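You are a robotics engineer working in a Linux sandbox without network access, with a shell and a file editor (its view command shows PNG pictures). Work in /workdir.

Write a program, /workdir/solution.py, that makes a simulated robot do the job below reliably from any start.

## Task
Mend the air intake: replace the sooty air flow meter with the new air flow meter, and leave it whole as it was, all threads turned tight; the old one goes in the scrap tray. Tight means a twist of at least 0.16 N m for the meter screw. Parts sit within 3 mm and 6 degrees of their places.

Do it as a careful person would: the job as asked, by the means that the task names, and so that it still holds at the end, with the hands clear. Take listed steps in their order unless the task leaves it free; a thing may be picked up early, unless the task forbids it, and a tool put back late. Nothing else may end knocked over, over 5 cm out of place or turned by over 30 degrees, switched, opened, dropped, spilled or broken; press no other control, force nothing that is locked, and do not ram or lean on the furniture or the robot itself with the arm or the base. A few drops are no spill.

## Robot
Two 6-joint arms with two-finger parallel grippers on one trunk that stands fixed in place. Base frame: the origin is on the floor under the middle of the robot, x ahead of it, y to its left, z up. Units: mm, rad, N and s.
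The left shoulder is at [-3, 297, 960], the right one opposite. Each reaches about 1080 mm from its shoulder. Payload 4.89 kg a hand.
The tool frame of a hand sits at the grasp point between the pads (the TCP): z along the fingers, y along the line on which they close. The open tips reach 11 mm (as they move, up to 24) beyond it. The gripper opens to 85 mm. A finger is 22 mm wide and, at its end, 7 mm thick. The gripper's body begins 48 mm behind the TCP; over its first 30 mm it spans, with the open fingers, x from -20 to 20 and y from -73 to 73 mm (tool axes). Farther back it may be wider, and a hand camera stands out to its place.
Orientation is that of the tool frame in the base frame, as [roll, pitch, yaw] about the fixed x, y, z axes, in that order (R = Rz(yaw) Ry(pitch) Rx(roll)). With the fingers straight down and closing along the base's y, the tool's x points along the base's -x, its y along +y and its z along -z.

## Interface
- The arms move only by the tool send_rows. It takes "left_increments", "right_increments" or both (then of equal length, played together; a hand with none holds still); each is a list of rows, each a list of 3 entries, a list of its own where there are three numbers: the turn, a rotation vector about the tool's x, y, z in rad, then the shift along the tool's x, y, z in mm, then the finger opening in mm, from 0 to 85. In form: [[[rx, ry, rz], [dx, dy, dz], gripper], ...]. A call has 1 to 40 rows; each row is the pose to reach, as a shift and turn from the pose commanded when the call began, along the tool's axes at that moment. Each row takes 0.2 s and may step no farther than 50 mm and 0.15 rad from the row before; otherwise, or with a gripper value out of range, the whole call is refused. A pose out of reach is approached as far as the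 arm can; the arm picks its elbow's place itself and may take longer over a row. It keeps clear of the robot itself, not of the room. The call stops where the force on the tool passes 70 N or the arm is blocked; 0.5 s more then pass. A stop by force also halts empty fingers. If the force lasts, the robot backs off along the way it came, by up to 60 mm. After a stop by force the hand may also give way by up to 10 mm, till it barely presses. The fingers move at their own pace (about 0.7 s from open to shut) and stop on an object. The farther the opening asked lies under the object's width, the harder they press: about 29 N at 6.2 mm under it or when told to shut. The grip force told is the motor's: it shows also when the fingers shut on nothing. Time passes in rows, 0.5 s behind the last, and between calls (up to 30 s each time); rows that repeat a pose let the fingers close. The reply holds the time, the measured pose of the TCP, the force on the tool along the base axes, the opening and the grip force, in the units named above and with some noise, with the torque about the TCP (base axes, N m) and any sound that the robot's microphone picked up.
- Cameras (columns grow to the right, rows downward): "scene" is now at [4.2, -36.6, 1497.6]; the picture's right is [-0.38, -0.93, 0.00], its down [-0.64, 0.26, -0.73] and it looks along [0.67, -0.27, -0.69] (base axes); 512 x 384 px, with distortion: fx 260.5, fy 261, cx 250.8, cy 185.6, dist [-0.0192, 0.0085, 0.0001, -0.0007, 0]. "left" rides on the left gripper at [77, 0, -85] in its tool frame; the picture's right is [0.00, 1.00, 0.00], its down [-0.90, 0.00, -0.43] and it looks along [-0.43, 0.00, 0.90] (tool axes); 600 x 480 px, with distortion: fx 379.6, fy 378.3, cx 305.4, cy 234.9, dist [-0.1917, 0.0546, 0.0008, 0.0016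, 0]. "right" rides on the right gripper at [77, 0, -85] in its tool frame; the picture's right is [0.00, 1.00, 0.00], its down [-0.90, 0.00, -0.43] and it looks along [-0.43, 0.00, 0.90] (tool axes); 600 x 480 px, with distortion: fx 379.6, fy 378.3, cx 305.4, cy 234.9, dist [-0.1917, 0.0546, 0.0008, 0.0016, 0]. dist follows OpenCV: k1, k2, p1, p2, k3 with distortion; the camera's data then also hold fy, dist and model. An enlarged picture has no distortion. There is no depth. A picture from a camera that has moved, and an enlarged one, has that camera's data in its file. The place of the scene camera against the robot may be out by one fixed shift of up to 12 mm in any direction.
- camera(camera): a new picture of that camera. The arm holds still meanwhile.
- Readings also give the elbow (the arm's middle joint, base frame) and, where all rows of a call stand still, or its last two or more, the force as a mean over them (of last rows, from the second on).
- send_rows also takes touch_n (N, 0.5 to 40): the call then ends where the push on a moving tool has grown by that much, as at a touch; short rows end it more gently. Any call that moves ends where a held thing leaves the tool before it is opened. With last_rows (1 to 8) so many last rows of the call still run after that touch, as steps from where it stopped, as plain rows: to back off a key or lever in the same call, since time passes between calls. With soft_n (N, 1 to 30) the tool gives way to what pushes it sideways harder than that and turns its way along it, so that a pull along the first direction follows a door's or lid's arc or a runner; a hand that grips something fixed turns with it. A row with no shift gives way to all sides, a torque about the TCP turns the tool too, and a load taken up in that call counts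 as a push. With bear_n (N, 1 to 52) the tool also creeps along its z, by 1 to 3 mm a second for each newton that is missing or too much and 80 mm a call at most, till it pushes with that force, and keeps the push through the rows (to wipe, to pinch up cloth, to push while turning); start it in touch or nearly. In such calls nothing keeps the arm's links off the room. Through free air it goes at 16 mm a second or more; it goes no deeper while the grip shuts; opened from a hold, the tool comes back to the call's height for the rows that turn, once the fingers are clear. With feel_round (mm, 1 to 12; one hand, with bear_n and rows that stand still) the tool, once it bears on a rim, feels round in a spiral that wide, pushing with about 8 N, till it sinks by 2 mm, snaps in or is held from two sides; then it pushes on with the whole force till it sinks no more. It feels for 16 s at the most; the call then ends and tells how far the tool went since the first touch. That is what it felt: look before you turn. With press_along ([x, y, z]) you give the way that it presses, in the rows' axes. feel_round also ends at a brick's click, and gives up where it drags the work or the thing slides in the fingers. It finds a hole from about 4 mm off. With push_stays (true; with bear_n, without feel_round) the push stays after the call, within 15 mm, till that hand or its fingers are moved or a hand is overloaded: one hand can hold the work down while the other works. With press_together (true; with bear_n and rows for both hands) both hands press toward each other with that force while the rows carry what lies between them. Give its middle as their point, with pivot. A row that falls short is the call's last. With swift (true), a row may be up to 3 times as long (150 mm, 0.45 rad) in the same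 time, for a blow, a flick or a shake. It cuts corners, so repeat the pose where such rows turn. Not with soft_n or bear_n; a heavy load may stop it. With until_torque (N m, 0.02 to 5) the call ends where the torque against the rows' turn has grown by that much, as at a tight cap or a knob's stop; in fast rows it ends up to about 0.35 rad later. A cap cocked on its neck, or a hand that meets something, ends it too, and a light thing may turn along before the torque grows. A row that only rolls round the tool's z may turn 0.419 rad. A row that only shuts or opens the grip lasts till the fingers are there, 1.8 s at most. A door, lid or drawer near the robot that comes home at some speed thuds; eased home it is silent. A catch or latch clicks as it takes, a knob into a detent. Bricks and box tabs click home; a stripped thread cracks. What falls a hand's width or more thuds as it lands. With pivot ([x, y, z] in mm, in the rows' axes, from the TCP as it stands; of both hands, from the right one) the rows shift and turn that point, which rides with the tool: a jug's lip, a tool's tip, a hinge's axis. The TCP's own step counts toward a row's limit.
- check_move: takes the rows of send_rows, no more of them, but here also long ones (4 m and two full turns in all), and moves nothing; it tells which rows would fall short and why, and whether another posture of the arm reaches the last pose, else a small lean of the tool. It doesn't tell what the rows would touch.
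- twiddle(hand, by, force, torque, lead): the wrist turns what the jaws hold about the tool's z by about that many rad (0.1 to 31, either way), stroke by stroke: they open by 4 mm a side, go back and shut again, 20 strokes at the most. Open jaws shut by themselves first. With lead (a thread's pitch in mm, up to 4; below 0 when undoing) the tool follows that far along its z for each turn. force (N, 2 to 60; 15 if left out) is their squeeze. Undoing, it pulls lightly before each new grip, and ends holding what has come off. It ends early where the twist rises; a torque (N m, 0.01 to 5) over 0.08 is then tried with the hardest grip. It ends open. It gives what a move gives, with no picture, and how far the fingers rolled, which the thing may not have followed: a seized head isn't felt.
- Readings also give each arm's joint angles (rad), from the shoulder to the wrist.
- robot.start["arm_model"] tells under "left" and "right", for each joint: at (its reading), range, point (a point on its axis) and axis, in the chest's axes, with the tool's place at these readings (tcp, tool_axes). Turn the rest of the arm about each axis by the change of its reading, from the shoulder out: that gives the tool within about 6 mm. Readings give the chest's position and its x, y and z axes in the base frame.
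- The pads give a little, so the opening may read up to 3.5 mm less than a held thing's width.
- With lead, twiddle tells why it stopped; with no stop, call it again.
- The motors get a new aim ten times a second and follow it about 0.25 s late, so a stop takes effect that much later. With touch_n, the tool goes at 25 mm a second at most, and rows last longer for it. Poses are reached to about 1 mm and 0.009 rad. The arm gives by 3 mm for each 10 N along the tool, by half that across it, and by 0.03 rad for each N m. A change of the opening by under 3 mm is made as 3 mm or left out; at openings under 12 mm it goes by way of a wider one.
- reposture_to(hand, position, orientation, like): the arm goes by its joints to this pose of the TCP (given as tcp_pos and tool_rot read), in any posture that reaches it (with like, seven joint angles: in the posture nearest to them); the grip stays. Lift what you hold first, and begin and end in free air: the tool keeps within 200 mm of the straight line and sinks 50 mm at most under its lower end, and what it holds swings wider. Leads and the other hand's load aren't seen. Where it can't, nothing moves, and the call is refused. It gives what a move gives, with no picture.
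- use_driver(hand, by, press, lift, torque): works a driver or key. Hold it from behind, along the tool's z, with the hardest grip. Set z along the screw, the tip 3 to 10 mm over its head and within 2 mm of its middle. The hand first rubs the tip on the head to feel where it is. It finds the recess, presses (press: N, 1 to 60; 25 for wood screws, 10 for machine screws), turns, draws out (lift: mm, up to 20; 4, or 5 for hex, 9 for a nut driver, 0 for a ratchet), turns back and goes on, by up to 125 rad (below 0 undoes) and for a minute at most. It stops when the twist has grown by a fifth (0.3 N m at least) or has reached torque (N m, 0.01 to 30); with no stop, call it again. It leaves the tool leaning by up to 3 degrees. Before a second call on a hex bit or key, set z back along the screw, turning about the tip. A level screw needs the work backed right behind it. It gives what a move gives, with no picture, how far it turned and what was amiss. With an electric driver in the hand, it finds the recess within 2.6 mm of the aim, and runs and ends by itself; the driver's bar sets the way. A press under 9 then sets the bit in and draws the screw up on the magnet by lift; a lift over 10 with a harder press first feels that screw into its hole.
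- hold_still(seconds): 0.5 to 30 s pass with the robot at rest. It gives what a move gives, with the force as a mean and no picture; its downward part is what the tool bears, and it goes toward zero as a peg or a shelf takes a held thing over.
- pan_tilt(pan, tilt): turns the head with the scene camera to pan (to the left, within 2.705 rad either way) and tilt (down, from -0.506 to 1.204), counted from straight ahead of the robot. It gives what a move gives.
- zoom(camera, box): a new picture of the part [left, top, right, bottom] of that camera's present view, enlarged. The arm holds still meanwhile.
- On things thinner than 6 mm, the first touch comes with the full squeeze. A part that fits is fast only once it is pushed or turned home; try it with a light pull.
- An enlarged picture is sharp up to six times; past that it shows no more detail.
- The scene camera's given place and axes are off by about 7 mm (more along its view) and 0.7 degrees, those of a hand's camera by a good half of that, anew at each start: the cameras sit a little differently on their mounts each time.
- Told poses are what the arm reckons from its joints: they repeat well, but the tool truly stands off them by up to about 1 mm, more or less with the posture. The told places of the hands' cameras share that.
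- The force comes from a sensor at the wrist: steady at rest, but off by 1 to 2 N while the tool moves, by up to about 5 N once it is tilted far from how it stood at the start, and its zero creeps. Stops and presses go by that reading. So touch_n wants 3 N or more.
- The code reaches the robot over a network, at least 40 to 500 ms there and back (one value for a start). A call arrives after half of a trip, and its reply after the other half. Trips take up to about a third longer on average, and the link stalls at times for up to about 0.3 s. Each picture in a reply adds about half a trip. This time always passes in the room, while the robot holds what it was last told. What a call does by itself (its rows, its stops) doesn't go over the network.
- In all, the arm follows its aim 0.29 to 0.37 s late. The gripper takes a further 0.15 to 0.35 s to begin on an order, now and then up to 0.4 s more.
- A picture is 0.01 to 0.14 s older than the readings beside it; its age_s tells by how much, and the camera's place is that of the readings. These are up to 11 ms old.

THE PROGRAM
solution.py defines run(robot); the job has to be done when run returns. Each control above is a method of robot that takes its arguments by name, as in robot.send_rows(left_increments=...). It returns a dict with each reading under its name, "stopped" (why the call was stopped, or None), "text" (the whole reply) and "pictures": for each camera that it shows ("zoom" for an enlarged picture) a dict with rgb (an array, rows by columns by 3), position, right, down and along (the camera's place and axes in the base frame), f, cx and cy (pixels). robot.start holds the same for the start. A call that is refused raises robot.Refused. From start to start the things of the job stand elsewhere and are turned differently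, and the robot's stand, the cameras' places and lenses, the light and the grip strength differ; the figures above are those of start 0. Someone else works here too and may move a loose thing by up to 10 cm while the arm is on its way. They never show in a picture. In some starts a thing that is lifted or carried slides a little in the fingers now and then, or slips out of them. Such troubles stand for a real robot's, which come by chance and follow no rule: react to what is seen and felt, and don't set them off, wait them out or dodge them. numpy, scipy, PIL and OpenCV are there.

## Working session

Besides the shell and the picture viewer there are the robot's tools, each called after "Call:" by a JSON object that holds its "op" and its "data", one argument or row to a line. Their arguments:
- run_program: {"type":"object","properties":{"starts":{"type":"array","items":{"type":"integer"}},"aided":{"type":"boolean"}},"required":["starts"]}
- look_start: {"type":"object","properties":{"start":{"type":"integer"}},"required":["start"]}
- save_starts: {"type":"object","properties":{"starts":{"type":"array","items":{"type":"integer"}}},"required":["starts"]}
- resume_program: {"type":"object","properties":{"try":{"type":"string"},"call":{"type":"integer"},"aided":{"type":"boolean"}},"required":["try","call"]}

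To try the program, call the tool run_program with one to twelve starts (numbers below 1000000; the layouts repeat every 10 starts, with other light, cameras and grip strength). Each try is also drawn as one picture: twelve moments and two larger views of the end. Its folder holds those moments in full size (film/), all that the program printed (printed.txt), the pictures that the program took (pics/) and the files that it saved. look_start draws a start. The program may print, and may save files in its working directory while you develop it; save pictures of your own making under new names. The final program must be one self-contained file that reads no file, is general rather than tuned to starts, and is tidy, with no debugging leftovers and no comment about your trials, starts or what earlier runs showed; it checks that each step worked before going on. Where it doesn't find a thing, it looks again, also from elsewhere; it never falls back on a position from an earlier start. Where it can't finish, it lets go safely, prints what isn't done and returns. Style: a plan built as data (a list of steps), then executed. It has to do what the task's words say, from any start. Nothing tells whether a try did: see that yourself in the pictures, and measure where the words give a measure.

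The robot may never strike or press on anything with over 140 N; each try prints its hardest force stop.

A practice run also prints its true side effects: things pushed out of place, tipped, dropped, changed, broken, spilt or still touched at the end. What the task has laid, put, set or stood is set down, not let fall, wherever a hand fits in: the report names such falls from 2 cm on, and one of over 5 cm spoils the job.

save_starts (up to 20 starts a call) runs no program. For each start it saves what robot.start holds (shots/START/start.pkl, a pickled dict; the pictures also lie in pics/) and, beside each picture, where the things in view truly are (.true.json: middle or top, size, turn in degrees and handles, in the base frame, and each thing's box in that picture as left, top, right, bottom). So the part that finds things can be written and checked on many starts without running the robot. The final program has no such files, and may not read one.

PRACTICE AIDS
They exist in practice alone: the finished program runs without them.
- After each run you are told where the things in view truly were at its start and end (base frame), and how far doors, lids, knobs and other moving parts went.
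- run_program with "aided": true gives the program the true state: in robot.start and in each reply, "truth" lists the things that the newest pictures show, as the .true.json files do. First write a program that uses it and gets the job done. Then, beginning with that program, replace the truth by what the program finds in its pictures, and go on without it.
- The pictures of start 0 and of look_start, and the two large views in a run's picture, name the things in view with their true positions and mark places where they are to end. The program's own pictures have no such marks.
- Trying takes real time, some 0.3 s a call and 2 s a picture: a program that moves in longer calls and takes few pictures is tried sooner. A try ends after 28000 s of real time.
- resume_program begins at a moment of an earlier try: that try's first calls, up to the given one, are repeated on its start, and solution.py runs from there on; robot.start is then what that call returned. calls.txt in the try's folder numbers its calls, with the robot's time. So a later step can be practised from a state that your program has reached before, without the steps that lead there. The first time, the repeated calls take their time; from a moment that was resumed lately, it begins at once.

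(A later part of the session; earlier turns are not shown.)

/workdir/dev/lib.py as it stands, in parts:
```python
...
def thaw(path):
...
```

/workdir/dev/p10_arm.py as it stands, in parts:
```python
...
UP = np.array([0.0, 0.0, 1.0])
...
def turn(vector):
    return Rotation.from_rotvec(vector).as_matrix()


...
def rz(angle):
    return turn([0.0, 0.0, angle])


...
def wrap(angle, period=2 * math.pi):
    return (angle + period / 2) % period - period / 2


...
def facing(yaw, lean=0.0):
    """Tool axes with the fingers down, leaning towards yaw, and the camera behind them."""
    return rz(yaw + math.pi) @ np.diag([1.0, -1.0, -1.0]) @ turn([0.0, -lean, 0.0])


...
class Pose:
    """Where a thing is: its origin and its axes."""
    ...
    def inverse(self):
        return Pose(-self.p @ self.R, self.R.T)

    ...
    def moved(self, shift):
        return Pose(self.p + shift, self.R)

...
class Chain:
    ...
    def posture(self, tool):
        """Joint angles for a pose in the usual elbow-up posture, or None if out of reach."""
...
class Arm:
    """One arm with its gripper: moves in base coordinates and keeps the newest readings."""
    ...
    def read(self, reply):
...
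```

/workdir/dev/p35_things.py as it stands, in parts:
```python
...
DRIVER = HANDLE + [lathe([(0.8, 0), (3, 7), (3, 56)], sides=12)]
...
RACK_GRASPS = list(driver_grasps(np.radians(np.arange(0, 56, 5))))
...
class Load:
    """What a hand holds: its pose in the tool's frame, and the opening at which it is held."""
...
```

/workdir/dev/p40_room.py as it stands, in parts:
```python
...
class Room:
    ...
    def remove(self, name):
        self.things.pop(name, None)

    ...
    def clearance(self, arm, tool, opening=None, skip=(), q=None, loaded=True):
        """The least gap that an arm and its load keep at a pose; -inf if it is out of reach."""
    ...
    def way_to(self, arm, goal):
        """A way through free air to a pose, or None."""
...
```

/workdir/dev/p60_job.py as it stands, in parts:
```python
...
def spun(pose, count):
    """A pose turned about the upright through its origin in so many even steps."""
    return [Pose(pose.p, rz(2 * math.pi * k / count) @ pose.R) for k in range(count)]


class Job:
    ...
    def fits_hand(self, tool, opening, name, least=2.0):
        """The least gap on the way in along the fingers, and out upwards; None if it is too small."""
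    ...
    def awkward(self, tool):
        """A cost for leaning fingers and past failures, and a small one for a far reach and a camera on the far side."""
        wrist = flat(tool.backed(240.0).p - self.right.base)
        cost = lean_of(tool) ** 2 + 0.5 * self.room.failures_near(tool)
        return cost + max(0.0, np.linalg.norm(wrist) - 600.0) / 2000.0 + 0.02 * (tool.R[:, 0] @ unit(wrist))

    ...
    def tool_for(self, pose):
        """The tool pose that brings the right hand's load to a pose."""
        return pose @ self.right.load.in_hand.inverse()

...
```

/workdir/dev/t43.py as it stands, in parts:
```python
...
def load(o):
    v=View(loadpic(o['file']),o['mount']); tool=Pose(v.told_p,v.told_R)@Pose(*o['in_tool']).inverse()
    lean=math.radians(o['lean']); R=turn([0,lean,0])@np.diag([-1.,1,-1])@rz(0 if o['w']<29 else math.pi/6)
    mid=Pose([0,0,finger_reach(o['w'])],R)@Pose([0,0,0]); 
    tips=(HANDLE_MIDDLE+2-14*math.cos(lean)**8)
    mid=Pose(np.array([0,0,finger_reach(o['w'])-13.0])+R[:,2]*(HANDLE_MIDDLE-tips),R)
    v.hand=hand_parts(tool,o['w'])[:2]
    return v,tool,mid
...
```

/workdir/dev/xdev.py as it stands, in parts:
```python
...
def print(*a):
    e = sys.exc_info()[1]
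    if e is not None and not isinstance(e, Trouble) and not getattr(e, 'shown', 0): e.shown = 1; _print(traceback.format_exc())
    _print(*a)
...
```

```bash
cd /workdir/dev; sed -n '/==== 4/,$p' ../runs/055_start214/printed.txt | cut -c1-200 | head -16; cat > t62.py <<'EOF'
exec(open('/workdir/dev/lib.py').read())
job=thaw('055_start214/state6.pkl'); arm=job.right; room=job.room
Arm.objection=lambda s,g: None
ih=Pose([40.19,-0.93,97.27], rz(math.pi)@turn([0,0,0]))
g=[g for g in RACK_GRASPS if abs(g.tool.inverse().p[0]-40)<4 and abs(g.tool.inverse().p[2]-97)<3 and g.width==27 and abs(wrap(g.tool.inverse().yaw-math.pi))<0.1][0]
arm.load=Load('driver',DRIVER,g.tool.inverse(),27.3); print(arm.load.in_hand)
arm.aim=arm.tool=Pose([1041.4,-319.7,936.5],facing(math.radians(159.1-180),math.radians(25.5))); arm.q=arm.chain.posture(arm.tool); arm.opening=0; arm.width=27.3
print(arm.tool,arm.q); room.remove('driver')
print('depot',job.depot,job.left_post)
for place in spun(job.depot,6):
    t=job.tool_for(place); goal=t.moved(85*UP)
    print(place,f'awk {job.awkward(t):.2f}',job.fits_hand(t,41,'driver'),room.clearance(arm,goal),arm.chain.posture(goal),room.way_to(arm,goal) is not None)
print(arm.chain.range.T)
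EOF
python3 t62.py
```

```text
[ 111  217.7] ==== 4 choose where to pass the driver
[ 111  217.7] ==== 5 bring the left hand there
[ 115  227.9] ==== 6 fetch the driver
[ 124  240.8] find_loose [driver] -> P([1046.57 -321.27  746.39] y-20.6 t0.6)  cpu 3.3
[ 124  240.8]      shares [0.79, 0.54, 0.78, 0.53, 0.52, 0.42]
[ 124  240.8] choose_grasp  -> G(w27.0 z[ 0.42 -0.   -0.91] y[0. 1. 0.])  
[ 127  247.1]   still_there [driver] -> True  
[ 127  247.1]        shares [0.99]
[ 128  252.0]   feel [P([1041.41 -320.03  851.55] y159.2 t154.6), 6.00, 5.00] -> -0.03 r p=[1041.9 -320.4  851.8] f=[-1.   0.3  1. ] m=[ 0.   -0.11  0.01] w=41.9 q5=0.33 
[ 129  253.7]   grip [0.00] -> 27.30 r p=[1041.  -320.1  851.5] f=[-0.6 -0.3  1.1] m=[ 0.05 -0.08  0.02] w=27.3 q5=0.33 
[ 129  253.7] take [driver, G(w27.0 z[ 0.42 -0.   -0.91] y[0. 1. 0.])] -> None  
[ 130  258.2] feel [P([1041.4  -320.11  936.59] y159.1 t154.5), 15.00, 5.00] -> 0.09 r p=[1041.4 -319.7  936.5] f=[-0.2  0.   0.2] m=[ 0.04 -0.02  0.  ] w=27.3 q5=0.33 
[ 131  258.2] see_handle [] -> P([40.19 -0.93 97.27] y180.0 t155.2)  
[ 131  258.2]   place_for_load  -> P([481.24  85.58 806.12] y0.0 t0.0)  
[ 131  258.2] pass_driver RAISED the right arm finds no way to [477.  86. 997.]
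fetch the driver: the right arm finds no way to [477.  86. 997.]
P([40.414  0.    97.237] y180.0 t155.0)
P([1041.4 -319.7  936.5] y159.1 t154.5) [0.004 1.236 0.296 1.952 1.727 0.335]
depot P([481.243  85.578 806.124] y-180.0 t0.0) P([481.243  92.828 846.505] y90.0 t115.0)
P([481.243  85.578 806.124] y-180.0 t0.0) awk 0.27 21.311646411675525 42.95904668062076 [ 0.579  0.594  1.13   1.352  1.337 -2.606] False
P([481.243  85.578 806.124] y-120.0 t0.0) awk 0.29 19.789368106978486 35.54967673360022 [0.724 0.686 0.967 1.238 1.706 2.846] False
P([481.243  85.578 806.124] y-60.0 t0.0) awk 0.25 19.052836679796656 42.73391795054431 [0.827 0.519 1.308 1.689 1.986 1.904] False
P([481.243  85.578 806.124] y0.0 t0.0) awk 0.18 20.70621395476482 28.644422320264454 [0.787 0.325 1.717 2.361 1.875 0.738] False
P([481.243  85.578 806.124] y60.0 t0.0) awk 0.17 6.317595342886278 33.06403075171221 [ 0.599  0.248  1.843  2.489  1.386 -0.411] False
P([481.243  85.578 806.124] y120.0 t0.0) awk 0.20 25.36061526310027 42.575375410697234 [ 0.502  0.358  1.581  1.929  1.135 -1.595] False
[[-2.967 -1.658  0.035 -1.152 -2.967 -3.054]
 [ 2.967  1.955  2.862  4.765  2.967  3.054]]
```

```bash
cd /workdir/dev; ls; wc -l p*.py; cat p00_head.py p10_arm.py
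```

```text
base.py
brief.sh
build.py
cover.pkl
drops.py
e1.py
e10.py
e11.py
e12.py
e13.py
e14.py
e15.py
e16.py
e17.py
e18.py
e19.py
e2.py
e20.py
e21.py
e22.py
e23.py
e24.py
e25.py
e26.py
e27.py
e28.py
e29.py
e3.py
e30.py
e31.py
e32.py
e33.py
e34.py
e4.py
e5.py
e6.py
e7.py
e8.py
e9.py
ed.py
handles.pkl
kin2.py
kin_test.py
lib.py
mont.py
mount16.npy
mount2.npy
mount20.npy
mount21.npy
mount22.npy
mount23.npy
mount24.npy
mount25.npy
mount26.npy
mount27.npy
mount28.npy
mount29.npy
mount4.npy
mount5.npy
nopad.py
old
old2
old3
old4
old5
p00_head.py
p10_arm.py
p20_view.py
p25_eye.py
p30_shape.py
p35_things.py
p40_room.py
p50_sight.py
p60_job.py
p62_driver.py
p64_screws.py
p90_plan.py
pic_at.py
plan_view.py
pose_029_start42.pkl
pose_029_start43.pkl
quick.py
show.sh
t1.py
t10.py
t11.py
t12.py
t13.py
t14.py
t15.py
t16.py
t17.py
t18.py
t19.py
t2.py
t20.py
t21.py
t22.py
t23.py
t24.py
t25.py
t26.py
t27.py
t28.py
t29.py
t3.py
t30.py
t31.py
t32.py
t33.py
t34.py
t35.py
t36.py
t37.py
t38.py
t39.py
t4.py
t40.py
t41.py
t42.py
t43.py
t44.py
t45.py
t46.py
t47.py
t48.py
t49.py
t5.py
t50.py
t51.py
t52.py
t53.py
t54.py
t55.py
t56.py
t57.py
t58.py
t59.py
t6.py
t60.py
t61.py
t62.py
t7.py
t8.py
t9.py
triples.pkl
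verdict.sh
x1.py
x2.py
x3.py
x4.py
x5.py
x6.py
x_held.py
x_screwslip.py
xdev.py
xtra.py
    12 p00_head.py
   307 p10_arm.py
   192 p20_view.py
    41 p25_eye.py
   301 p30_shape.py
   188 p35_things.py
   184 p40_room.py
   480 p50_sight.py
   393 p60_job.py
   159 p62_driver.py
   187 p64_screws.py
    62 p90_plan.py
     8 pic_at.py
    17 plan_view.py
  2531 total
"""Replace the sooty air flow meter of the air intake with the new one."""
import collections
import functools
import itertools
import math

import cv2
import numpy as np
from scipy import ndimage
from scipy.optimize import least_squares
from scipy.spatial import ConvexHull
from scipy.spatial.transform import Rotation


# ---------------------------------------------------------------- geometry

UP = np.array([0.0, 0.0, 1.0])
CAMERA_AT = np.array([77.0, 0.0, -85.0])
WIDE = 66.0  # the opening with which the left hand waits for the driver
GIVE = 0.3  # mm that an arm gives along the tool for each N


class Trouble(Exception):
    """A step did not work out."""


class Cramped(Trouble):
    """The fingers cannot get round a thing."""


class Slipped(Trouble):
    """The thing in the fingers has left them, at about the given pose."""

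    def __init__(self, name, pose):
        super().__init__(f"the {name} slipped out of the fingers")
        self.name, self.pose = name, pose


def unit(v):
    v = np.asarray(v, float)
    return v / np.linalg.norm(v)


def turn(vector):
    return Rotation.from_rotvec(vector).as_matrix()


def turn_of(matrix):
    return Rotation.from_matrix(matrix).as_rotvec()


def rz(angle):
    return turn([0.0, 0.0, angle])


def heading(yaw):
    return np.array([math.cos(yaw), math.sin(yaw), 0.0])


def yaw_of(v):
    return math.atan2(v[1], v[0])


def wrap(angle, period=2 * math.pi):
    return (angle + period / 2) % period - period / 2


def flat(v):
    return np.array([v[0], v[1], 0.0])


def at_height(p, z):
    return np.array([p[0], p[1], z])


def facing(yaw, lean=0.0):
    """Tool axes with the fingers down, leaning towards yaw, and the camera behind them."""
    return rz(yaw + math.pi) @ np.diag([1.0, -1.0, -1.0]) @ turn([0.0, -lean, 0.0])


def finger_reach(width):
    """How far the finger tips stand beyond the TCP at this opening."""
    return 24.0 - 57.15 + math.sqrt(57.15 ** 2 - (width / 2 - 6.5) ** 2)


class Pose:
    """Where a thing is: its origin and its axes."""

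    def __init__(self, p, R=None):
        self.p, self.R = np.array(p, float), np.eye(3) if R is None else np.array(R, float)

    def __call__(self, points):
        return np.asarray(points, float) @ self.R.T + self.p

    def __matmul__(self, other):
        return Pose(self(other.p), self.R @ other.R)

    def inverse(self):
        return Pose(-self.p @ self.R, self.R.T)

    @property
    def yaw(self):
        return yaw_of(self.R[:, 0])

    @property
    def tilt(self):
        return math.acos(min(1.0, max(-1.0, self.R[2, 2])))

    def moved(self, shift):
        return Pose(self.p + shift, self.R)

    def backed(self, distance):
        """The same pose, that far back along its own z."""
        return self.moved(-distance * self.R[:, 2])


class Chain:
    """Kinematics of one arm, from the model that the robot gives."""

    def __init__(self, model, chest, axes):
        self.used = [i for i, a in enumerate(model["axis"]) if np.linalg.norm(a) > 0.5]
        self.zero = np.array(model["at"])[self.used]
        self.range = np.array(model["range"])[self.used]
        self.points = np.array(model["point"])[self.used] @ axes + chest
        self.axes = np.array([unit(model["axis"][i]) for i in self.used]) @ axes
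        self.tcp = np.array(model["tcp"]) @ axes + chest
        self.tool = Rotation.from_matrix(axes.T @ np.array(model["tool_axes"]).T).as_matrix()
        self.roll_sign = math.copysign(1.0, self.axes[5] @ self.tool[:, 2])
        self.span = np.linalg.norm(np.diff(np.vstack([self.points[1:], self.tcp]), axis=0), axis=1).sum()

    def forward(self, q):
        turns = turn(self.axes * (q - self.zero)[:, None])
        R, t, points, axes = np.eye(3), np.zeros(3), [], []
        for point, axis, step in zip(self.points, self.axes, turns):
            points.append(R @ point + t)
            axes.append(R @ axis)
            t = t + R @ (point - step @ point)
            R = R @ step
        return R @ self.tcp + t, R @ self.tool, np.array(points), np.array(axes)

    def solve(self, tool, q):
        """Joint angles near q for a pose, or None. The last joint is left unbounded."""
        low, high = self.range[:, 0].copy(), self.range[:, 1].copy()
        low[2], low[5], high[5] = 0.12, -20.0, 20.0
        q = np.clip(q, low, high)
        for _ in range(40):
            here, axes_now, points, axes = self.forward(q)
            miss = np.r_[tool.p - here, 300 * turn_of(tool.R @ axes_now.T)]
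            if np.linalg.norm(miss) < 0.3:
                return q
            J = np.c_[np.cross(axes, here - points), 300 * axes].T
            step = np.linalg.solve(J.T @ J + 25 * np.eye(6), J.T @ miss)
            q = np.clip(q + step * min(1.0, 0.4 / np.abs(step).max()), low, high)
        return None

    def allows(self, q, margin=0.04):
        return q is not None and np.all(q > self.range[:, 0] + margin) and np.all(q < self.range[:, 1] - margin)

    def posture(self, tool):
        """Joint angles for a pose in the usual elbow-up posture, or None if out of reach."""
        if np.linalg.norm(tool.p - self.points[1]) > self.span:
            return None
        q = self.solve(tool, self.zero)
        if q is not None:
            q[5] = wrap(q[5])
        return q if self.allows(q, 0.08) else None

    def line(self, start, q, goal):
        """A straight move as a function of 0 to 1, rolled the way round that the last joint
        allows, and the angle that it turns through."""
        z = start.R.T @ goal.R[:, 2]
        swing = np.cross(UP, z)
        swing *= math.atan2(np.linalg.norm(swing), z[2]) / max(np.linalg.norm(swing), 1e-9)
        roll = turn_of((start.R @ turn(swing)).T @ goal.R)[2]

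        def along(s):
            return Pose(start.p + s * (goal.p - start.p), start.R @ turn(s * swing) @ rz(s * roll))

        if abs(q[5]) + abs(roll) + np.linalg.norm(swing) > 2.0:
            for s in (0.25, 0.5, 0.75, 1.0):
                solved = self.solve(along(s), q)
                q = q if solved is None else solved
            if abs(q[5]) > math.pi:
                roll -= math.copysign(2 * math.pi, q[5]) * self.roll_sign
        return along, math.hypot(np.linalg.norm(swing), roll)


# ---------------------------------------------------------------- one arm

class Arm:
    """One arm with its gripper: moves in base coordinates and keeps the newest readings."""

    def __init__(self, robot, side):
        self.robot, self.side = robot, side
        start = robot.start
        self.chain = Chain(start["arm_model"][side], np.array(start["chest position"], float),
                           np.array(start["chest axes"], float))
        self.base = flat(self.chain.points[0])
        self.read(start)
        self.opening = min(85.0, self.width)
        self.aim, self.landings = self.tool, 1
        self.load = self.stopped = None

    def read(self, reply):
        self.tool = Pose(reply[self.side + "_tcp_pos"],
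                         Rotation.from_euler("xyz", reply[self.side + "_tool_rot"]).as_matrix())
        self.force = np.array(reply[self.side + "_contact_force"], float)
        self.moment = np.array(reply[self.side + "_moment"], float)
        self.width = float(reply[self.side + "_width"])
        self.q = np.array(reply[self.side + "_joint angles"], float)[self.chain.used]
        return reply

    @property
    def roll(self):
        """How far the last joint has turned the tool about its z."""
        return self.chain.roll_sign * self.q[5]

    def call(self, name, **arguments):
        """Use a control that moves this arm; raises Slipped if its load has gone."""
        try:
            reply = self.read(getattr(self.robot, name)(**arguments))
        except self.robot.Refused as refusal:
            raise Trouble(f"the robot refused {name}: {refusal}")
        self.aim, self.landings, self.stopped = self.tool, 1, reply["stopped"]
        self.check_load()
        return reply

    def check_load(self):
        if self.load and self.width < 0.6 * self.load.width:
            lost, self.load = self.load, None
            raise Slipped(lost.name, self.tool @ lost.in_hand)

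    def send(self, rows, **options):
        """Play rows of (turn, shift) in the tool's axes. Each call lands a little off its aim,
        so the commanded pose is tracked as a running mean of the landings."""
        aim, landings = self.aim @ Pose(rows[-1][1], turn(rows[-1][0])), self.landings
        reply = self.call("send_rows", **self.increments(rows), **options)
        off, twist = self.tool.p - aim.p, turn_of(aim.R.T @ self.tool.R)
        if reply["stopped"]:
            return reply
        if "bear_n" in options:
            self.aim, self.landings = aim.backed(-(off - GIVE * self.force) @ aim.R[:, 2]), landings
        elif np.linalg.norm(off) < 1.6 and np.linalg.norm(twist) < 0.025:
            self.landings = min(landings + 1, 4)
            self.aim = Pose(aim.p + off / self.landings, aim.R @ turn(twist / self.landings))
        return reply

    def path(self, goals, step, pace):
        """Poses on straight lines through some goals, at most step mm and pace rad apart."""
        poses, start, q = [], self.aim, self.q
        for goal in goals:
            along, angle = self.chain.line(start, q, goal)
            n = max(1, math.ceil(max(np.linalg.norm(goal.p - start.p) / step, angle / pace)))
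            poses += [along(k / n) for k in range(1, n + 1)]
            start, q = goal, self.chain.posture(goal)
            q = self.q if q is None else q
        return poses

    def rows_to(self, poses):
        """Rows through some poses; their turns run on past half a turn without a jump."""
        rows, last = [], np.zeros(3)
        for row in (self.aim.inverse() @ pose for pose in poses):
            short = turn_of(row.R)
            last = short - 2 * math.pi * unit(short) if np.linalg.norm(short - last) > math.pi else short
            rows.append((last, row.p))
        return rows

    def increments(self, rows):
        return {self.side + "_increments": [[[float(x) for x in r], [float(x) for x in d], self.opening] for r, d in rows]}

    def objection(self, goals):
        """What the robot, which keeps clear of itself, has against a way through some poses, or None."""
        try:
            text = self.robot.check_move(**self.increments(self.rows_to(self.path(goals, 90.0, 0.35)[:40])))["text"]
        except self.robot.Refused as refusal:
            return f"refused: {refusal}"
        return text if "would fall short" in text else None

    def move(self, *goals, step, **options):
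        """Go along straight lines through some poses; returns why it stopped, or None."""
        poses = self.path(goals, step, 0.14)
        for first in range(0, len(poses), 40):
            stopped = self.send(self.rows_to(poses[first:first + 40]), **options)["stopped"]
            if stopped:
                return stopped
        return None

    def arrives(self, goals, step=None, within=2.5):
        """A move through free air; returns whether it ends that close to the last pose."""
        for way in (goals, goals[-1:]):
            stopped = self.move(*way, step=step or (32.0 if self.load else 45.0))
            if stopped:
                raise Trouble(f"the {self.side} arm was stopped: {stopped}")
            miss = goals[-1].inverse() @ self.tool
            off = max(np.linalg.norm(miss.p), 85.0 * np.linalg.norm(turn_of(miss.R)))
            if not within < off < 30.0:
                break
        return off <= within

    def go(self, goal, step=None):
        if not self.arrives([goal], step):
            raise Trouble(f"the {self.side} arm does not reach {np.round(goal.p)}")

    def feel(self, goal, force=5.0, step=3.0):
        """Go towards a pose till something is touched; returns how far short it stopped."""
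        start = self.tool.p
        self.move(goal, step=step, touch_n=force)
        return float((goal.p - self.tool.p) @ unit(goal.p - start))

    def grip(self, opening):
        self.opening = float(opening)
        self.send([(np.zeros(3), np.zeros(3))])
        return self.width

    def rest(self, seconds=0.5):
        """The mean force while the robot stands still."""
        self.read(self.robot.hold_still(seconds=seconds))
        self.check_load()
        return self.force
```

```bash
cd /workdir/dev; cat p40_room.py p35_things.py
```

```text
# ---------------------------------------------------------------- keeping clear of things

def hand_balls(opening):
    """Groups of balls (x, y, z, radius) in the tool's axes that cover fingers, links, body and camera."""
    half = min(opening, 85.0) / 2
    tip = finger_reach(2 * half)
    fingers = [[(x, s * (half + y), tip - z, 0) for x in (-11, 0, 11) for y in (0, 7.5) for z in (0, 10, 20, 30)]
               + [(0, s * (half + 13), tip - 44, 13), (0, s * (half + 15), tip - 62, 15)] for s in (-1, 1)]
    links = [np.linspace((0, s * (half + 21), tip - 50, 11), (0, s * (53 + 0.18 * half), -62 - 0.58 * half, 11), 4) for s in (-1, 1)]
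    body = [(0, y, -68, 21) for y in (-half - 5, -20, 0, 20, half + 5)] + [(0, 0, -110, 40), (0, 0, -150, 42)]
    others = [body, [(82, 0, -97, 27), (50, 0, -120, 25)], [(0, 0, -195, 42), (0, 0, -245, 50)]]
    return [np.array(group, float) for group in fingers + links + others]


def round_balls(balls):
    """A convex part round some balls."""
    ways = np.array([w for w in itertools.product((-1, 0, 1), repeat=3) if any(w)], float)
    ways /= np.linalg.norm(ways, axis=1, keepdims=True)
    return (balls[:, None, :3] + balls[:, None, 3:] * ways).reshape(-1, 3)


def hand_parts(tool, opening):
    return [tool(round_balls(group)) for group in hand_balls(opening)]


def arm_balls(arm, q):
    """Balls in the room that cover an arm's wrist and forearm."""
    joints = arm.chain.forward(q)[2]
    line = np.vstack([np.linspace(joints[4], joints[3], 3), np.linspace(joints[3], joints[2], 6)[1:]])
    return np.c_[line, np.full(len(line), 52.0)]


Stance = collections.namedtuple("Stance", "tool ray cost swing")


class Room:
    """The things whose places are known, and ways for the arms between them."""

    def __init__(self):
        self.things, self.failures = {}, []

    def __getitem__(self, name):
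        return self.things[name].pose

    def __contains__(self, name):
        return name in self.things

    def put(self, name, pose, parts=None):
        self.things[name] = Solid(parts or KINDS[name].parts, pose)

    def put_arm(self, arm):
        balls = arm_balls(arm, arm.q)
        parts = hand_parts(arm.tool, arm.width) + [round_balls(balls[:3]), round_balls(balls[2:])]
        self.put(arm.side + " arm", Pose(np.zeros(3)), parts)

    def failures_near(self, tool):
        """How often an arm has failed to get to a tool pose much like this one."""
        return sum(np.linalg.norm(tool.p - other.p) < 80.0 and np.trace(tool.R.T @ other.R) > 2.95 for other in self.failures)

    def remove(self, name):
        self.things.pop(name, None)

    def others(self, *names):
        return [solid for name, solid in self.things.items() if name not in names]

    def gap(self, balls, skip=()):
        return min([(solid.distance(balls[:, :3]) - balls[:, 3]).min() for solid in self.others(*skip)] + [200.0])

    def hand_gap(self, tool, opening, skip=()):
        balls = np.vstack(hand_balls(opening))
        return self.gap(np.c_[tool(balls[:, :3]), balls[:, 3]], skip)

    def clearance(self, arm, tool, opening=None, skip=(), q=None, loaded=True):
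        """The least gap that an arm and its load keep at a pose; -inf if it is out of reach."""
        gap = self.hand_gap(tool, max(arm.opening, arm.width) if opening is None else opening, skip)
        if loaded and arm.load:
            points = (tool @ arm.load.in_hand)(arm.load.points)
            gap = min(gap, self.gap(np.c_[points, np.zeros(len(points))], skip))
        if gap < -5.0:
            return gap
        q = arm.chain.posture(tool) if q is None else q
        return -math.inf if q is None else min(gap, self.gap(arm_balls(arm, q), skip))

    def passes(self, arm, goals, least):
        """Whether an arm gets through some poses on straight lines, keeping that clear."""
        start, q = arm.aim, arm.q
        for goal in goals:
            along, angle = arm.chain.line(start, q, goal)
            n = max(1, math.ceil(max(np.linalg.norm(goal.p - start.p) / 18.0, angle / 0.15)))
            for k in range(1, n + 1):
                q = arm.chain.solve(along(k / n), q)
                if not arm.chain.allows(q, 0.01) or self.clearance(arm, along(k / n), q=q) < least:
                    return False
            start = goal
        return True

    def ways(self, arm, goal):
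        """Ways to a pose, the simplest first: straight, over the top, or by way of the arm's front."""
        def raised(tool, height):
            tool = Pose(at_height(tool.p, max(height, tool.p[2])), tool.R)
            for _ in range(10):
                if arm.chain.posture(tool) is not None:
                    break
                tool = tool.moved(15.0 * unit(flat(arm.base - tool.p)))
            return tool

        yield [goal]
        level = self["bench"].p[2] if "bench" in self else arm.aim.p[2] - 200.0
        for upright in (False, True):
            for height in level + np.array([150.0, 200.0, 260.0, 320.0]):
                way = [raised(arm.aim, height), raised(goal, height), goal]
                if upright:
                    middle = flat(way[0].p + way[1].p) / 2 - arm.base
                    near = arm.base + min(np.linalg.norm(middle), 680.0) * unit(middle)
                    way.insert(1, Pose(at_height(near, height), facing(yaw_of(middle))))
                yield way

    def way_to(self, arm, goal):
        """A way through free air to a pose, or None."""
        ends = min(self.clearance(arm, arm.aim, q=arm.q), self.clearance(arm, goal))
        for least in (18.0, 8.0) if ends > -math.inf else ():
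            for way in self.ways(arm, goal):
                if self.passes(arm, way, min(least, ends - 1.0)):
                    objection = arm.objection(way)
                    if objection is None or "no clear posture" in objection:
                        return None if objection else way
        return None

    def travel(self, arm, goal, opening=None):
        """Take an arm to a pose through free air."""
        if opening is not None and abs(opening - arm.opening) > 0.5:
            arm.opening = float(opening)
        way = self.way_to(arm, goal)
        if way is None or not arm.arrives(way):
            self.failures.append(goal)
            raise Trouble(f"the {arm.side} arm finds no way to {np.round(goal.p)}")

    def stances(self, arm, target, distance, pitch, upright, skip):
        """Tool poses from which the hand's camera sees a point, about pitch away from straight down."""
        outward = yaw_of(target - arm.base)
        screens = [solid for solid in self.others(*skip) if solid.distance(target[None])[0] > 3.0]
        for swing, more, farther in itertools.product(np.radians(np.arange(-150, 151, 30)), (0.0, 0.25, 0.5), (0.0, 50.0)):
            ray = math.sin(pitch + more) * heading(outward + swing) - math.cos(pitch + more) * UP
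            axes = facing(outward + swing, more if upright else pitch + more - math.radians(14))
            camera = target - (distance + farther) * ray
            if not any(solid.hides(camera, target[None])[0] for solid in screens):
                cost = (1.5 if upright else 0.7) * more + farther / 400 + 0.01 * abs(swing)
                yield Stance(Pose(camera - axes @ CAMERA_AT, axes), ray, cost, swing)

    def spread(self, arm, stances, visited, count, first):
        """Takes clear stances out of a list, as unlike each other and those visited as may be."""
        def worth(stance):
            if visited + chosen:
                return min(np.linalg.norm(stance.ray - other.ray) for other in visited + chosen) - 1.5 * stance.cost
            if first is not None:
                return -stance.cost - np.linalg.norm(stance.ray - first)
            return -stance.cost - 0.05 * abs(abs(stance.swing) - math.pi / 2)

        chosen = []
        while stances and len(visited + chosen) < count:
            stance = stances.pop(max(range(len(stances)), key=lambda k: worth(stances[k])))
            if self.clearance(arm, stance.tool) > 18.0:
                chosen.append(stance)
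        if first is None and chosen:
            chosen.sort(key=lambda stance: stance.swing)
            if np.trace(arm.aim.R.T @ chosen[-1].tool.R) > np.trace(arm.aim.R.T @ chosen[0].tool.R):
                chosen.reverse()
        return chosen

    def tour(self, arm, target, distance, pitch, count, upright=False, skip=(), first=None):
        """Takes the hand's camera round a point, and yields at each of so many stops. The pitch
        is in degrees; first is the ray along which to look first, if any."""
        stances, visited = list(self.stances(arm, target, distance, math.radians(pitch), upright, skip)), []
        for _ in range(7):
            for stance in self.spread(arm, stances, visited, count, first):
                way = self.way_to(arm, stance.tool)
                if way and arm.arrives(way, within=20.0):
                    visited.append(stance)
                    yield
                else:
                    stances = [other._replace(cost=other.cost + 0.4 * (abs(other.swing - stance.swing) < 0.6))
                               for other in stances]


# ---------------------------------------------------------------- the things of the job

def pipe(radius, x, z):
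    return lathe([(radius, x[0]), (radius, x[1])], sides=16)[:, [2, 0, 1]] + [0, 0, z]


# A meter's origin lies on its probe's axis under the flange; y points to the connector.
EARS = np.array([[-25.0, 5.0, 0.0], [24.0, -11.0, 0.0]])
EAR_TOP, PROBE, HEAD_TOP = 6.2, 44.0, 18.0
METER = [block((-13.7, 13.7), (-12.7, 12.7), (0, 17.8), 1.5), block((-11.6, 11.6), (10, 26.8), (4.3, 13.6), 1.4),
         lathe([(8.0, 0), (8.0, 2.1 - PROBE), (5.9, -PROBE)], sides=20),
         slab([(-13, -11.4), (-13, 11.7), (-22, 10.1), (-22, 0.6)], (0, 6.1)),
         slab([(13, -11.2), (13, 11.0), (21, -7.1), (21, -16.1)], (0, 6.1))]
METER += [lathe([(6.5, 0), (6.5, 6.1)], x, y, 16) for x, y, _ in EARS]

# The intake shares the frame of the meter that sits in it.
SEAT = 95.0
INTAKE = [block((-141, 104), (-60, 60), (-SEAT, 6 - SEAT)), pipe(35, (-50, 90), -42), pipe(41, (-132, -48), -42),
          block((68, 76), (-44, 44), (-89, 2))]

# A screw's origin is the middle of its head's top, which stands this high over a meter's flange.
SCREW_TIGHT, SCREW_FREE = 10.2, 15.0
SCREW_HEAD, SCREW_LENGTH, SCREW_RING, PITCH = 9.0, 15.5, 3.25, 0.8
RECESS, STROKE, TIGHT = 3.4, 1.5 * math.pi, 0.16
SWINGS = (0.0, 0.15, -0.15, 0.3, -0.3)  # how far the fingers may be turned about a screw in an ear
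SCREW = [lathe([(3.8, 0), (4.5, -1), (4.5, -3.7)], sides=12), lathe([(2.5, -3.7), (2.5, -SCREW_LENGTH)], sides=12)]

# The driver's origin is its tip; its flats face y and every 60 degrees from there.
HEXAGON = np.array([heading(k * math.pi / 3)[:2] for k in range(6)])
HANDLE = [lathe([(11.7, 56.3), (12.3, 62.3), (10.4, 68.6)], sides=18), lathe([(10.4, 68.6), (13.5, 76)], sides=18),
          np.vstack([slab(15.3 * HEXAGON, (79.3, 119)), slab(13.8 * HEXAGON, (75.6, 122.7))]),
          lathe([(11.8, 124), (9.5, 126.4)], sides=18)]
HANDLE_MIDDLE = 100.0
SHANK = [lathe([(2.8, 6.6), (3, 7.5), (3, 56)], sides=16)]
DRIVER = HANDLE + [lathe([(0.8, 0), (3, 7), (3, 56)], sides=12)]

# What stands on the bench has its origin on the bench.
STAND_TOP, STAND_HOLE = 50.0, 9.75
STAND = [block((-42, 42), (-70, 70), (0, STAND_TOP))]
STAND_HOLES = np.array([[0.0, -36.0, STAND_TOP], [0.0, 36.0, STAND_TOP]])
RACK_TOP, RACK_DEPTH, RACK_HOLE = 60.0, 55.0, 3.4
RACK = [block((-45, 45), (-30, 30), (0, RACK_TOP)), block((-45, 45), (-70, -30), (0, 20))]
TRAY_FLOOR = 4.0
TRAY = [block((-68, 68), (-53, 53), (0, TRAY_FLOOR))]
TRAY += [block(x, y, (0, 25)) for s in (-1, 1) for x, y in (((s * 62, s * 69), (-50, 50)), ((-65, 65), (s * 47, s * 54)))]
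LEAFLET = [np.array([[x, y, z] for x in (-210, 210) for y, z in ((0, 0), (160, 0), (153, 265))], float)]
BENCH = [block((-3000, 3000), (-3000, 3000), (-100, 0))]

NEW, OLD = "new meter", "old meter"
Kind = collections.namedtuple("Kind", "parts seen feature levels height period")
KINDS = {
    "stand": Kind(STAND, STAND, warmth, np.arange(0.1, 0.6, 0.07), 0.0, math.pi),
    "rack": Kind(RACK, RACK, warmth, np.arange(0.1, 0.6, 0.07), 0.0, 2 * math.pi),
    "tray": Kind(TRAY, [np.vstack(TRAY)], redness, np.arange(0.35, 0.9, 0.13), 0.0, math.pi),
    "leaflet": Kind(LEAFLET, [LEAFLET[0][[0, 2, 3, 5]]], whiteness, np.arange(0.1, 0.9, 0.04), 0.0, 2 * math.pi),
    "intake": Kind(INTAKE, INTAKE, blackness, np.arange(0.2, 1.2, 0.14), SEAT, 2 * math.pi),
    "driver": Kind(DRIVER, HANDLE, greenness, np.arange(0.2, 0.65, 0.1), RACK_TOP - RACK_DEPTH, 0.1),
    NEW: Kind(METER, METER, greyness, np.arange(-0.4, 1.8, 0.15), None, None),
    OLD: Kind(METER, METER, drabness, np.arange(-0.1, 1.0, 0.15), None, None),
}
EDGES = {"driver": (greenness, 0.05), NEW: (darkness, 0.08), OLD: (drabness, 0.08)}

Grasp = collections.namedtuple("Grasp", "tool width cost")


def grasp_at(tips, along, closing, width, cost=0.0):
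    """A grasp in a thing's frame: where the shut finger tips are, and the ways in which the
    fingers point and close."""
    along, closing = unit(along), unit(closing)
    axes = np.column_stack([np.cross(closing, along), closing, along])
    return Grasp(Pose(np.asarray(tips, float) - finger_reach(width) * along, axes), width, cost)


def head_grasps():
    """Across a meter's head above the wings, or from the head's back to the connector's end."""
    for side in (-1, 1):
        for angle in np.radians(np.arange(-90, 91, 15)):
            s, c = math.sin(angle), math.cos(angle)
            yield grasp_at([0, -6 * s, 8 + 11 * abs(s)], [0, -s, -c], [side, 0, 0], 28.0, 0.1)
            if angle < 1.4:
                yield grasp_at([-9 * s, 7, 3.8 + 11 * abs(s)], [-s, 0, -c], [0, side, 0], 40.0)


def probe_grasps():
    """Across a meter's probe, or from its end to the head's top: good only for moving the meter."""
    for side, angle in itertools.product((-1, 1), np.radians(np.arange(7, 360, 15))):
        inward = heading(angle)
        yield grasp_at(4.5 * inward + (HEAD_TOP - PROBE) / 2 * UP, inward, side * UP, HEAD_TOP + PROBE, 0.4)
        for pitch, depth in ((-0.35, 32.0), (0.0, 31.0), (0.0, 23.0), (0.0, 15.5), (0.4, 28.0), (0.8, 28.0), (1.25, 32.0)):
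            along = math.cos(pitch) * inward + math.sin(pitch) * UP
            yield grasp_at(4.5 * along - depth * UP, along, side * np.cross(inward, UP), 16.0, 0.3)


def connector_grasps():
    """Across a meter's connector: good only for moving the meter."""
    for side, angle in itertools.product((-1, 1), np.radians(np.arange(-90, 91, 22.5))):
        s, c = math.sin(angle), math.cos(angle)
        yield grasp_at([6 * s, 14.5 + 11 * abs(s), 9], [s, -c, 0], side * UP, 9.3, 0.5)
        yield grasp_at([0, 14.5 + 11 * abs(s), 9 + 4 * s], [0, -c, s], [side, 0, 0], 23.2, 0.5)


def ear_grasps():
    """On the faces of an ear, with the fingers beside the head: good only for moving the meter."""
    body = Solid(METER[:3], Pose(np.zeros(3)))
    for ear, side, angle in itertools.product(EARS, (-1, 1), np.radians(np.arange(7, 360, 15))):
        along, across = heading(angle), heading(angle + math.pi / 2)
        for aside in (0.0, 4.0, -4.0, 7.0, -7.0):
            tips = ear + EAR_TOP / 2 * UP + 4.0 * along + aside * across
            fingers = [tips + x * across - back * along + z * UP for x in (-11, 0, 11) for back in (0, 15, 30, 45) for z in (-5, 5)]
            if body.distance(np.array(fingers)).min() > 2.0:
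                yield grasp_at(tips, along, side * UP, EAR_TOP, 0.7)
                break


def driver_grasps(leans):
    """On the handle, best on its flats, with the fingers leaning away from the blade's line."""
    for k, lean, depth in itertools.product(range(12), leans, (13.0, 8.0, 3.0)):
        closing = heading(math.pi / 2 + k * math.pi / 6)
        along = math.sin(lean) * np.cross(closing, UP) - math.cos(lean) * UP
        tips = (HANDLE_MIDDLE + 2.0 - 14.0 * math.cos(lean) ** 8) * UP + depth * along
        yield grasp_at(tips, along, closing, 30.5 if k % 2 else 27.0, 1.0 * (k % 2) + (13.0 - depth) / 10)


def blade_grasps():
    """Across the driver's blade: good only for moving the driver."""
    for k, side, lean in itertools.product(range(18), (-1, 1), np.radians([65, 90, 115, 135])):
        closing = heading(k * math.pi / 9)
        along = side * math.sin(lean) * np.cross(closing, UP) - math.cos(lean) * UP
        yield grasp_at(32.0 * UP + 6.0 * along, along, closing, 6.0, 1.5)


HEAD_GRASPS = list(head_grasps())
METER_GRASPS = HEAD_GRASPS + list(probe_grasps()) + list(connector_grasps()) + list(ear_grasps())
RACK_GRASPS = list(driver_grasps(np.radians(np.arange(0, 56, 5))))
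LYING_GRASPS = list(driver_grasps(np.radians([45, 60, 75, 90])))
DRIVER_GRASPS = LYING_GRASPS + list(driver_grasps(np.radians([110, 128, -45, -65, -90, -110, -128]))) + list(blade_grasps())


def drives_well(in_hand, width):
    """Whether the driver sits in the fingers straight and deep enough, and on its flats."""
    return in_hand.tilt > math.pi - 0.07 and np.linalg.norm(in_hand.p[:2]) < 4.5 and in_hand.p[2] < 116.0 and width < 29.0


class Load:
    """What a hand holds: its pose in the tool's frame, and the opening at which it is held."""

    def __init__(self, name, parts, in_hand, width):
        self.name, self.parts, self.in_hand, self.width = name, parts, in_hand, width
        self.points, self.handle, self.passes = skin(parts, 7.0), in_hand, 0

    @property
    def shows_handle(self):
        """Whether this is the driver, held by its handle with the blade in the camera's view."""
        return self.name == "driver" and self.width > 20.0 and self.in_hand.R[:, 2] @ unit([-1, 0, -1]) > 0.55

    def square_handle(self, width):
        """The opening tells whether the pads lie on the flats of the driver's handle or on its edges."""
        off = yaw_of(self.handle.R[1]) - (math.pi / 2 if width < 29.0 else 0.0)
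        twist = Pose(np.zeros(3), rz(wrap(off, math.pi / 3)))
        self.in_hand, self.handle, self.width = self.in_hand @ twist, self.handle @ twist, width


# What points up in a meter that lies at rest; the first, with the connector up, is the handiest.
RESTS = [(0.13, 0.98, 0.15), (0.0, -0.93, 0.37), (0.57, -0.72, 0.39), (-0.82, -0.49, 0.3)]
ON_ITS_HEAD = (0.01, 0.0, -1.0)
# From these it tips over into one of the rests, unless it leans on something.
TIPPED = [heading(angle) + z * UP for z in (-0.4, 0.8) for angle in np.radians(np.arange(0, 360, 45))]


def lying_meters(place, rests=RESTS, step=30):
    """Poses at which a meter lies about a place with one of some ways up, turned in steps of so many degrees."""
    corners = np.vstack(METER)
    poses = []
    for up in map(unit, rests):
        axes = turn(math.acos(up[2]) * unit(np.cross(up, UP)))
        turned = corners @ axes.T
        origin = -at_height((turned.min(axis=0) + turned.max(axis=0)) / 2, turned[:, 2].min())
        poses += [Pose(place, rz(yaw)) @ Pose(origin, axes) for yaw in np.radians(np.arange(0, 360, step))]
    return poses


def lying_drivers(place, tilt):
    """Poses at which the driver lies about a place: on its handle, or with only its tip down."""
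    height = max(14.0, 70.0 * math.cos(tilt))
    return [Pose(place + height * UP, rz(yaw) @ turn([tilt, 0, 0]) @ rz(roll)) @ Pose(-70.0 * UP)
            for yaw, roll in itertools.product(np.radians(np.arange(0, 360, 30)), repeat=2)]
```

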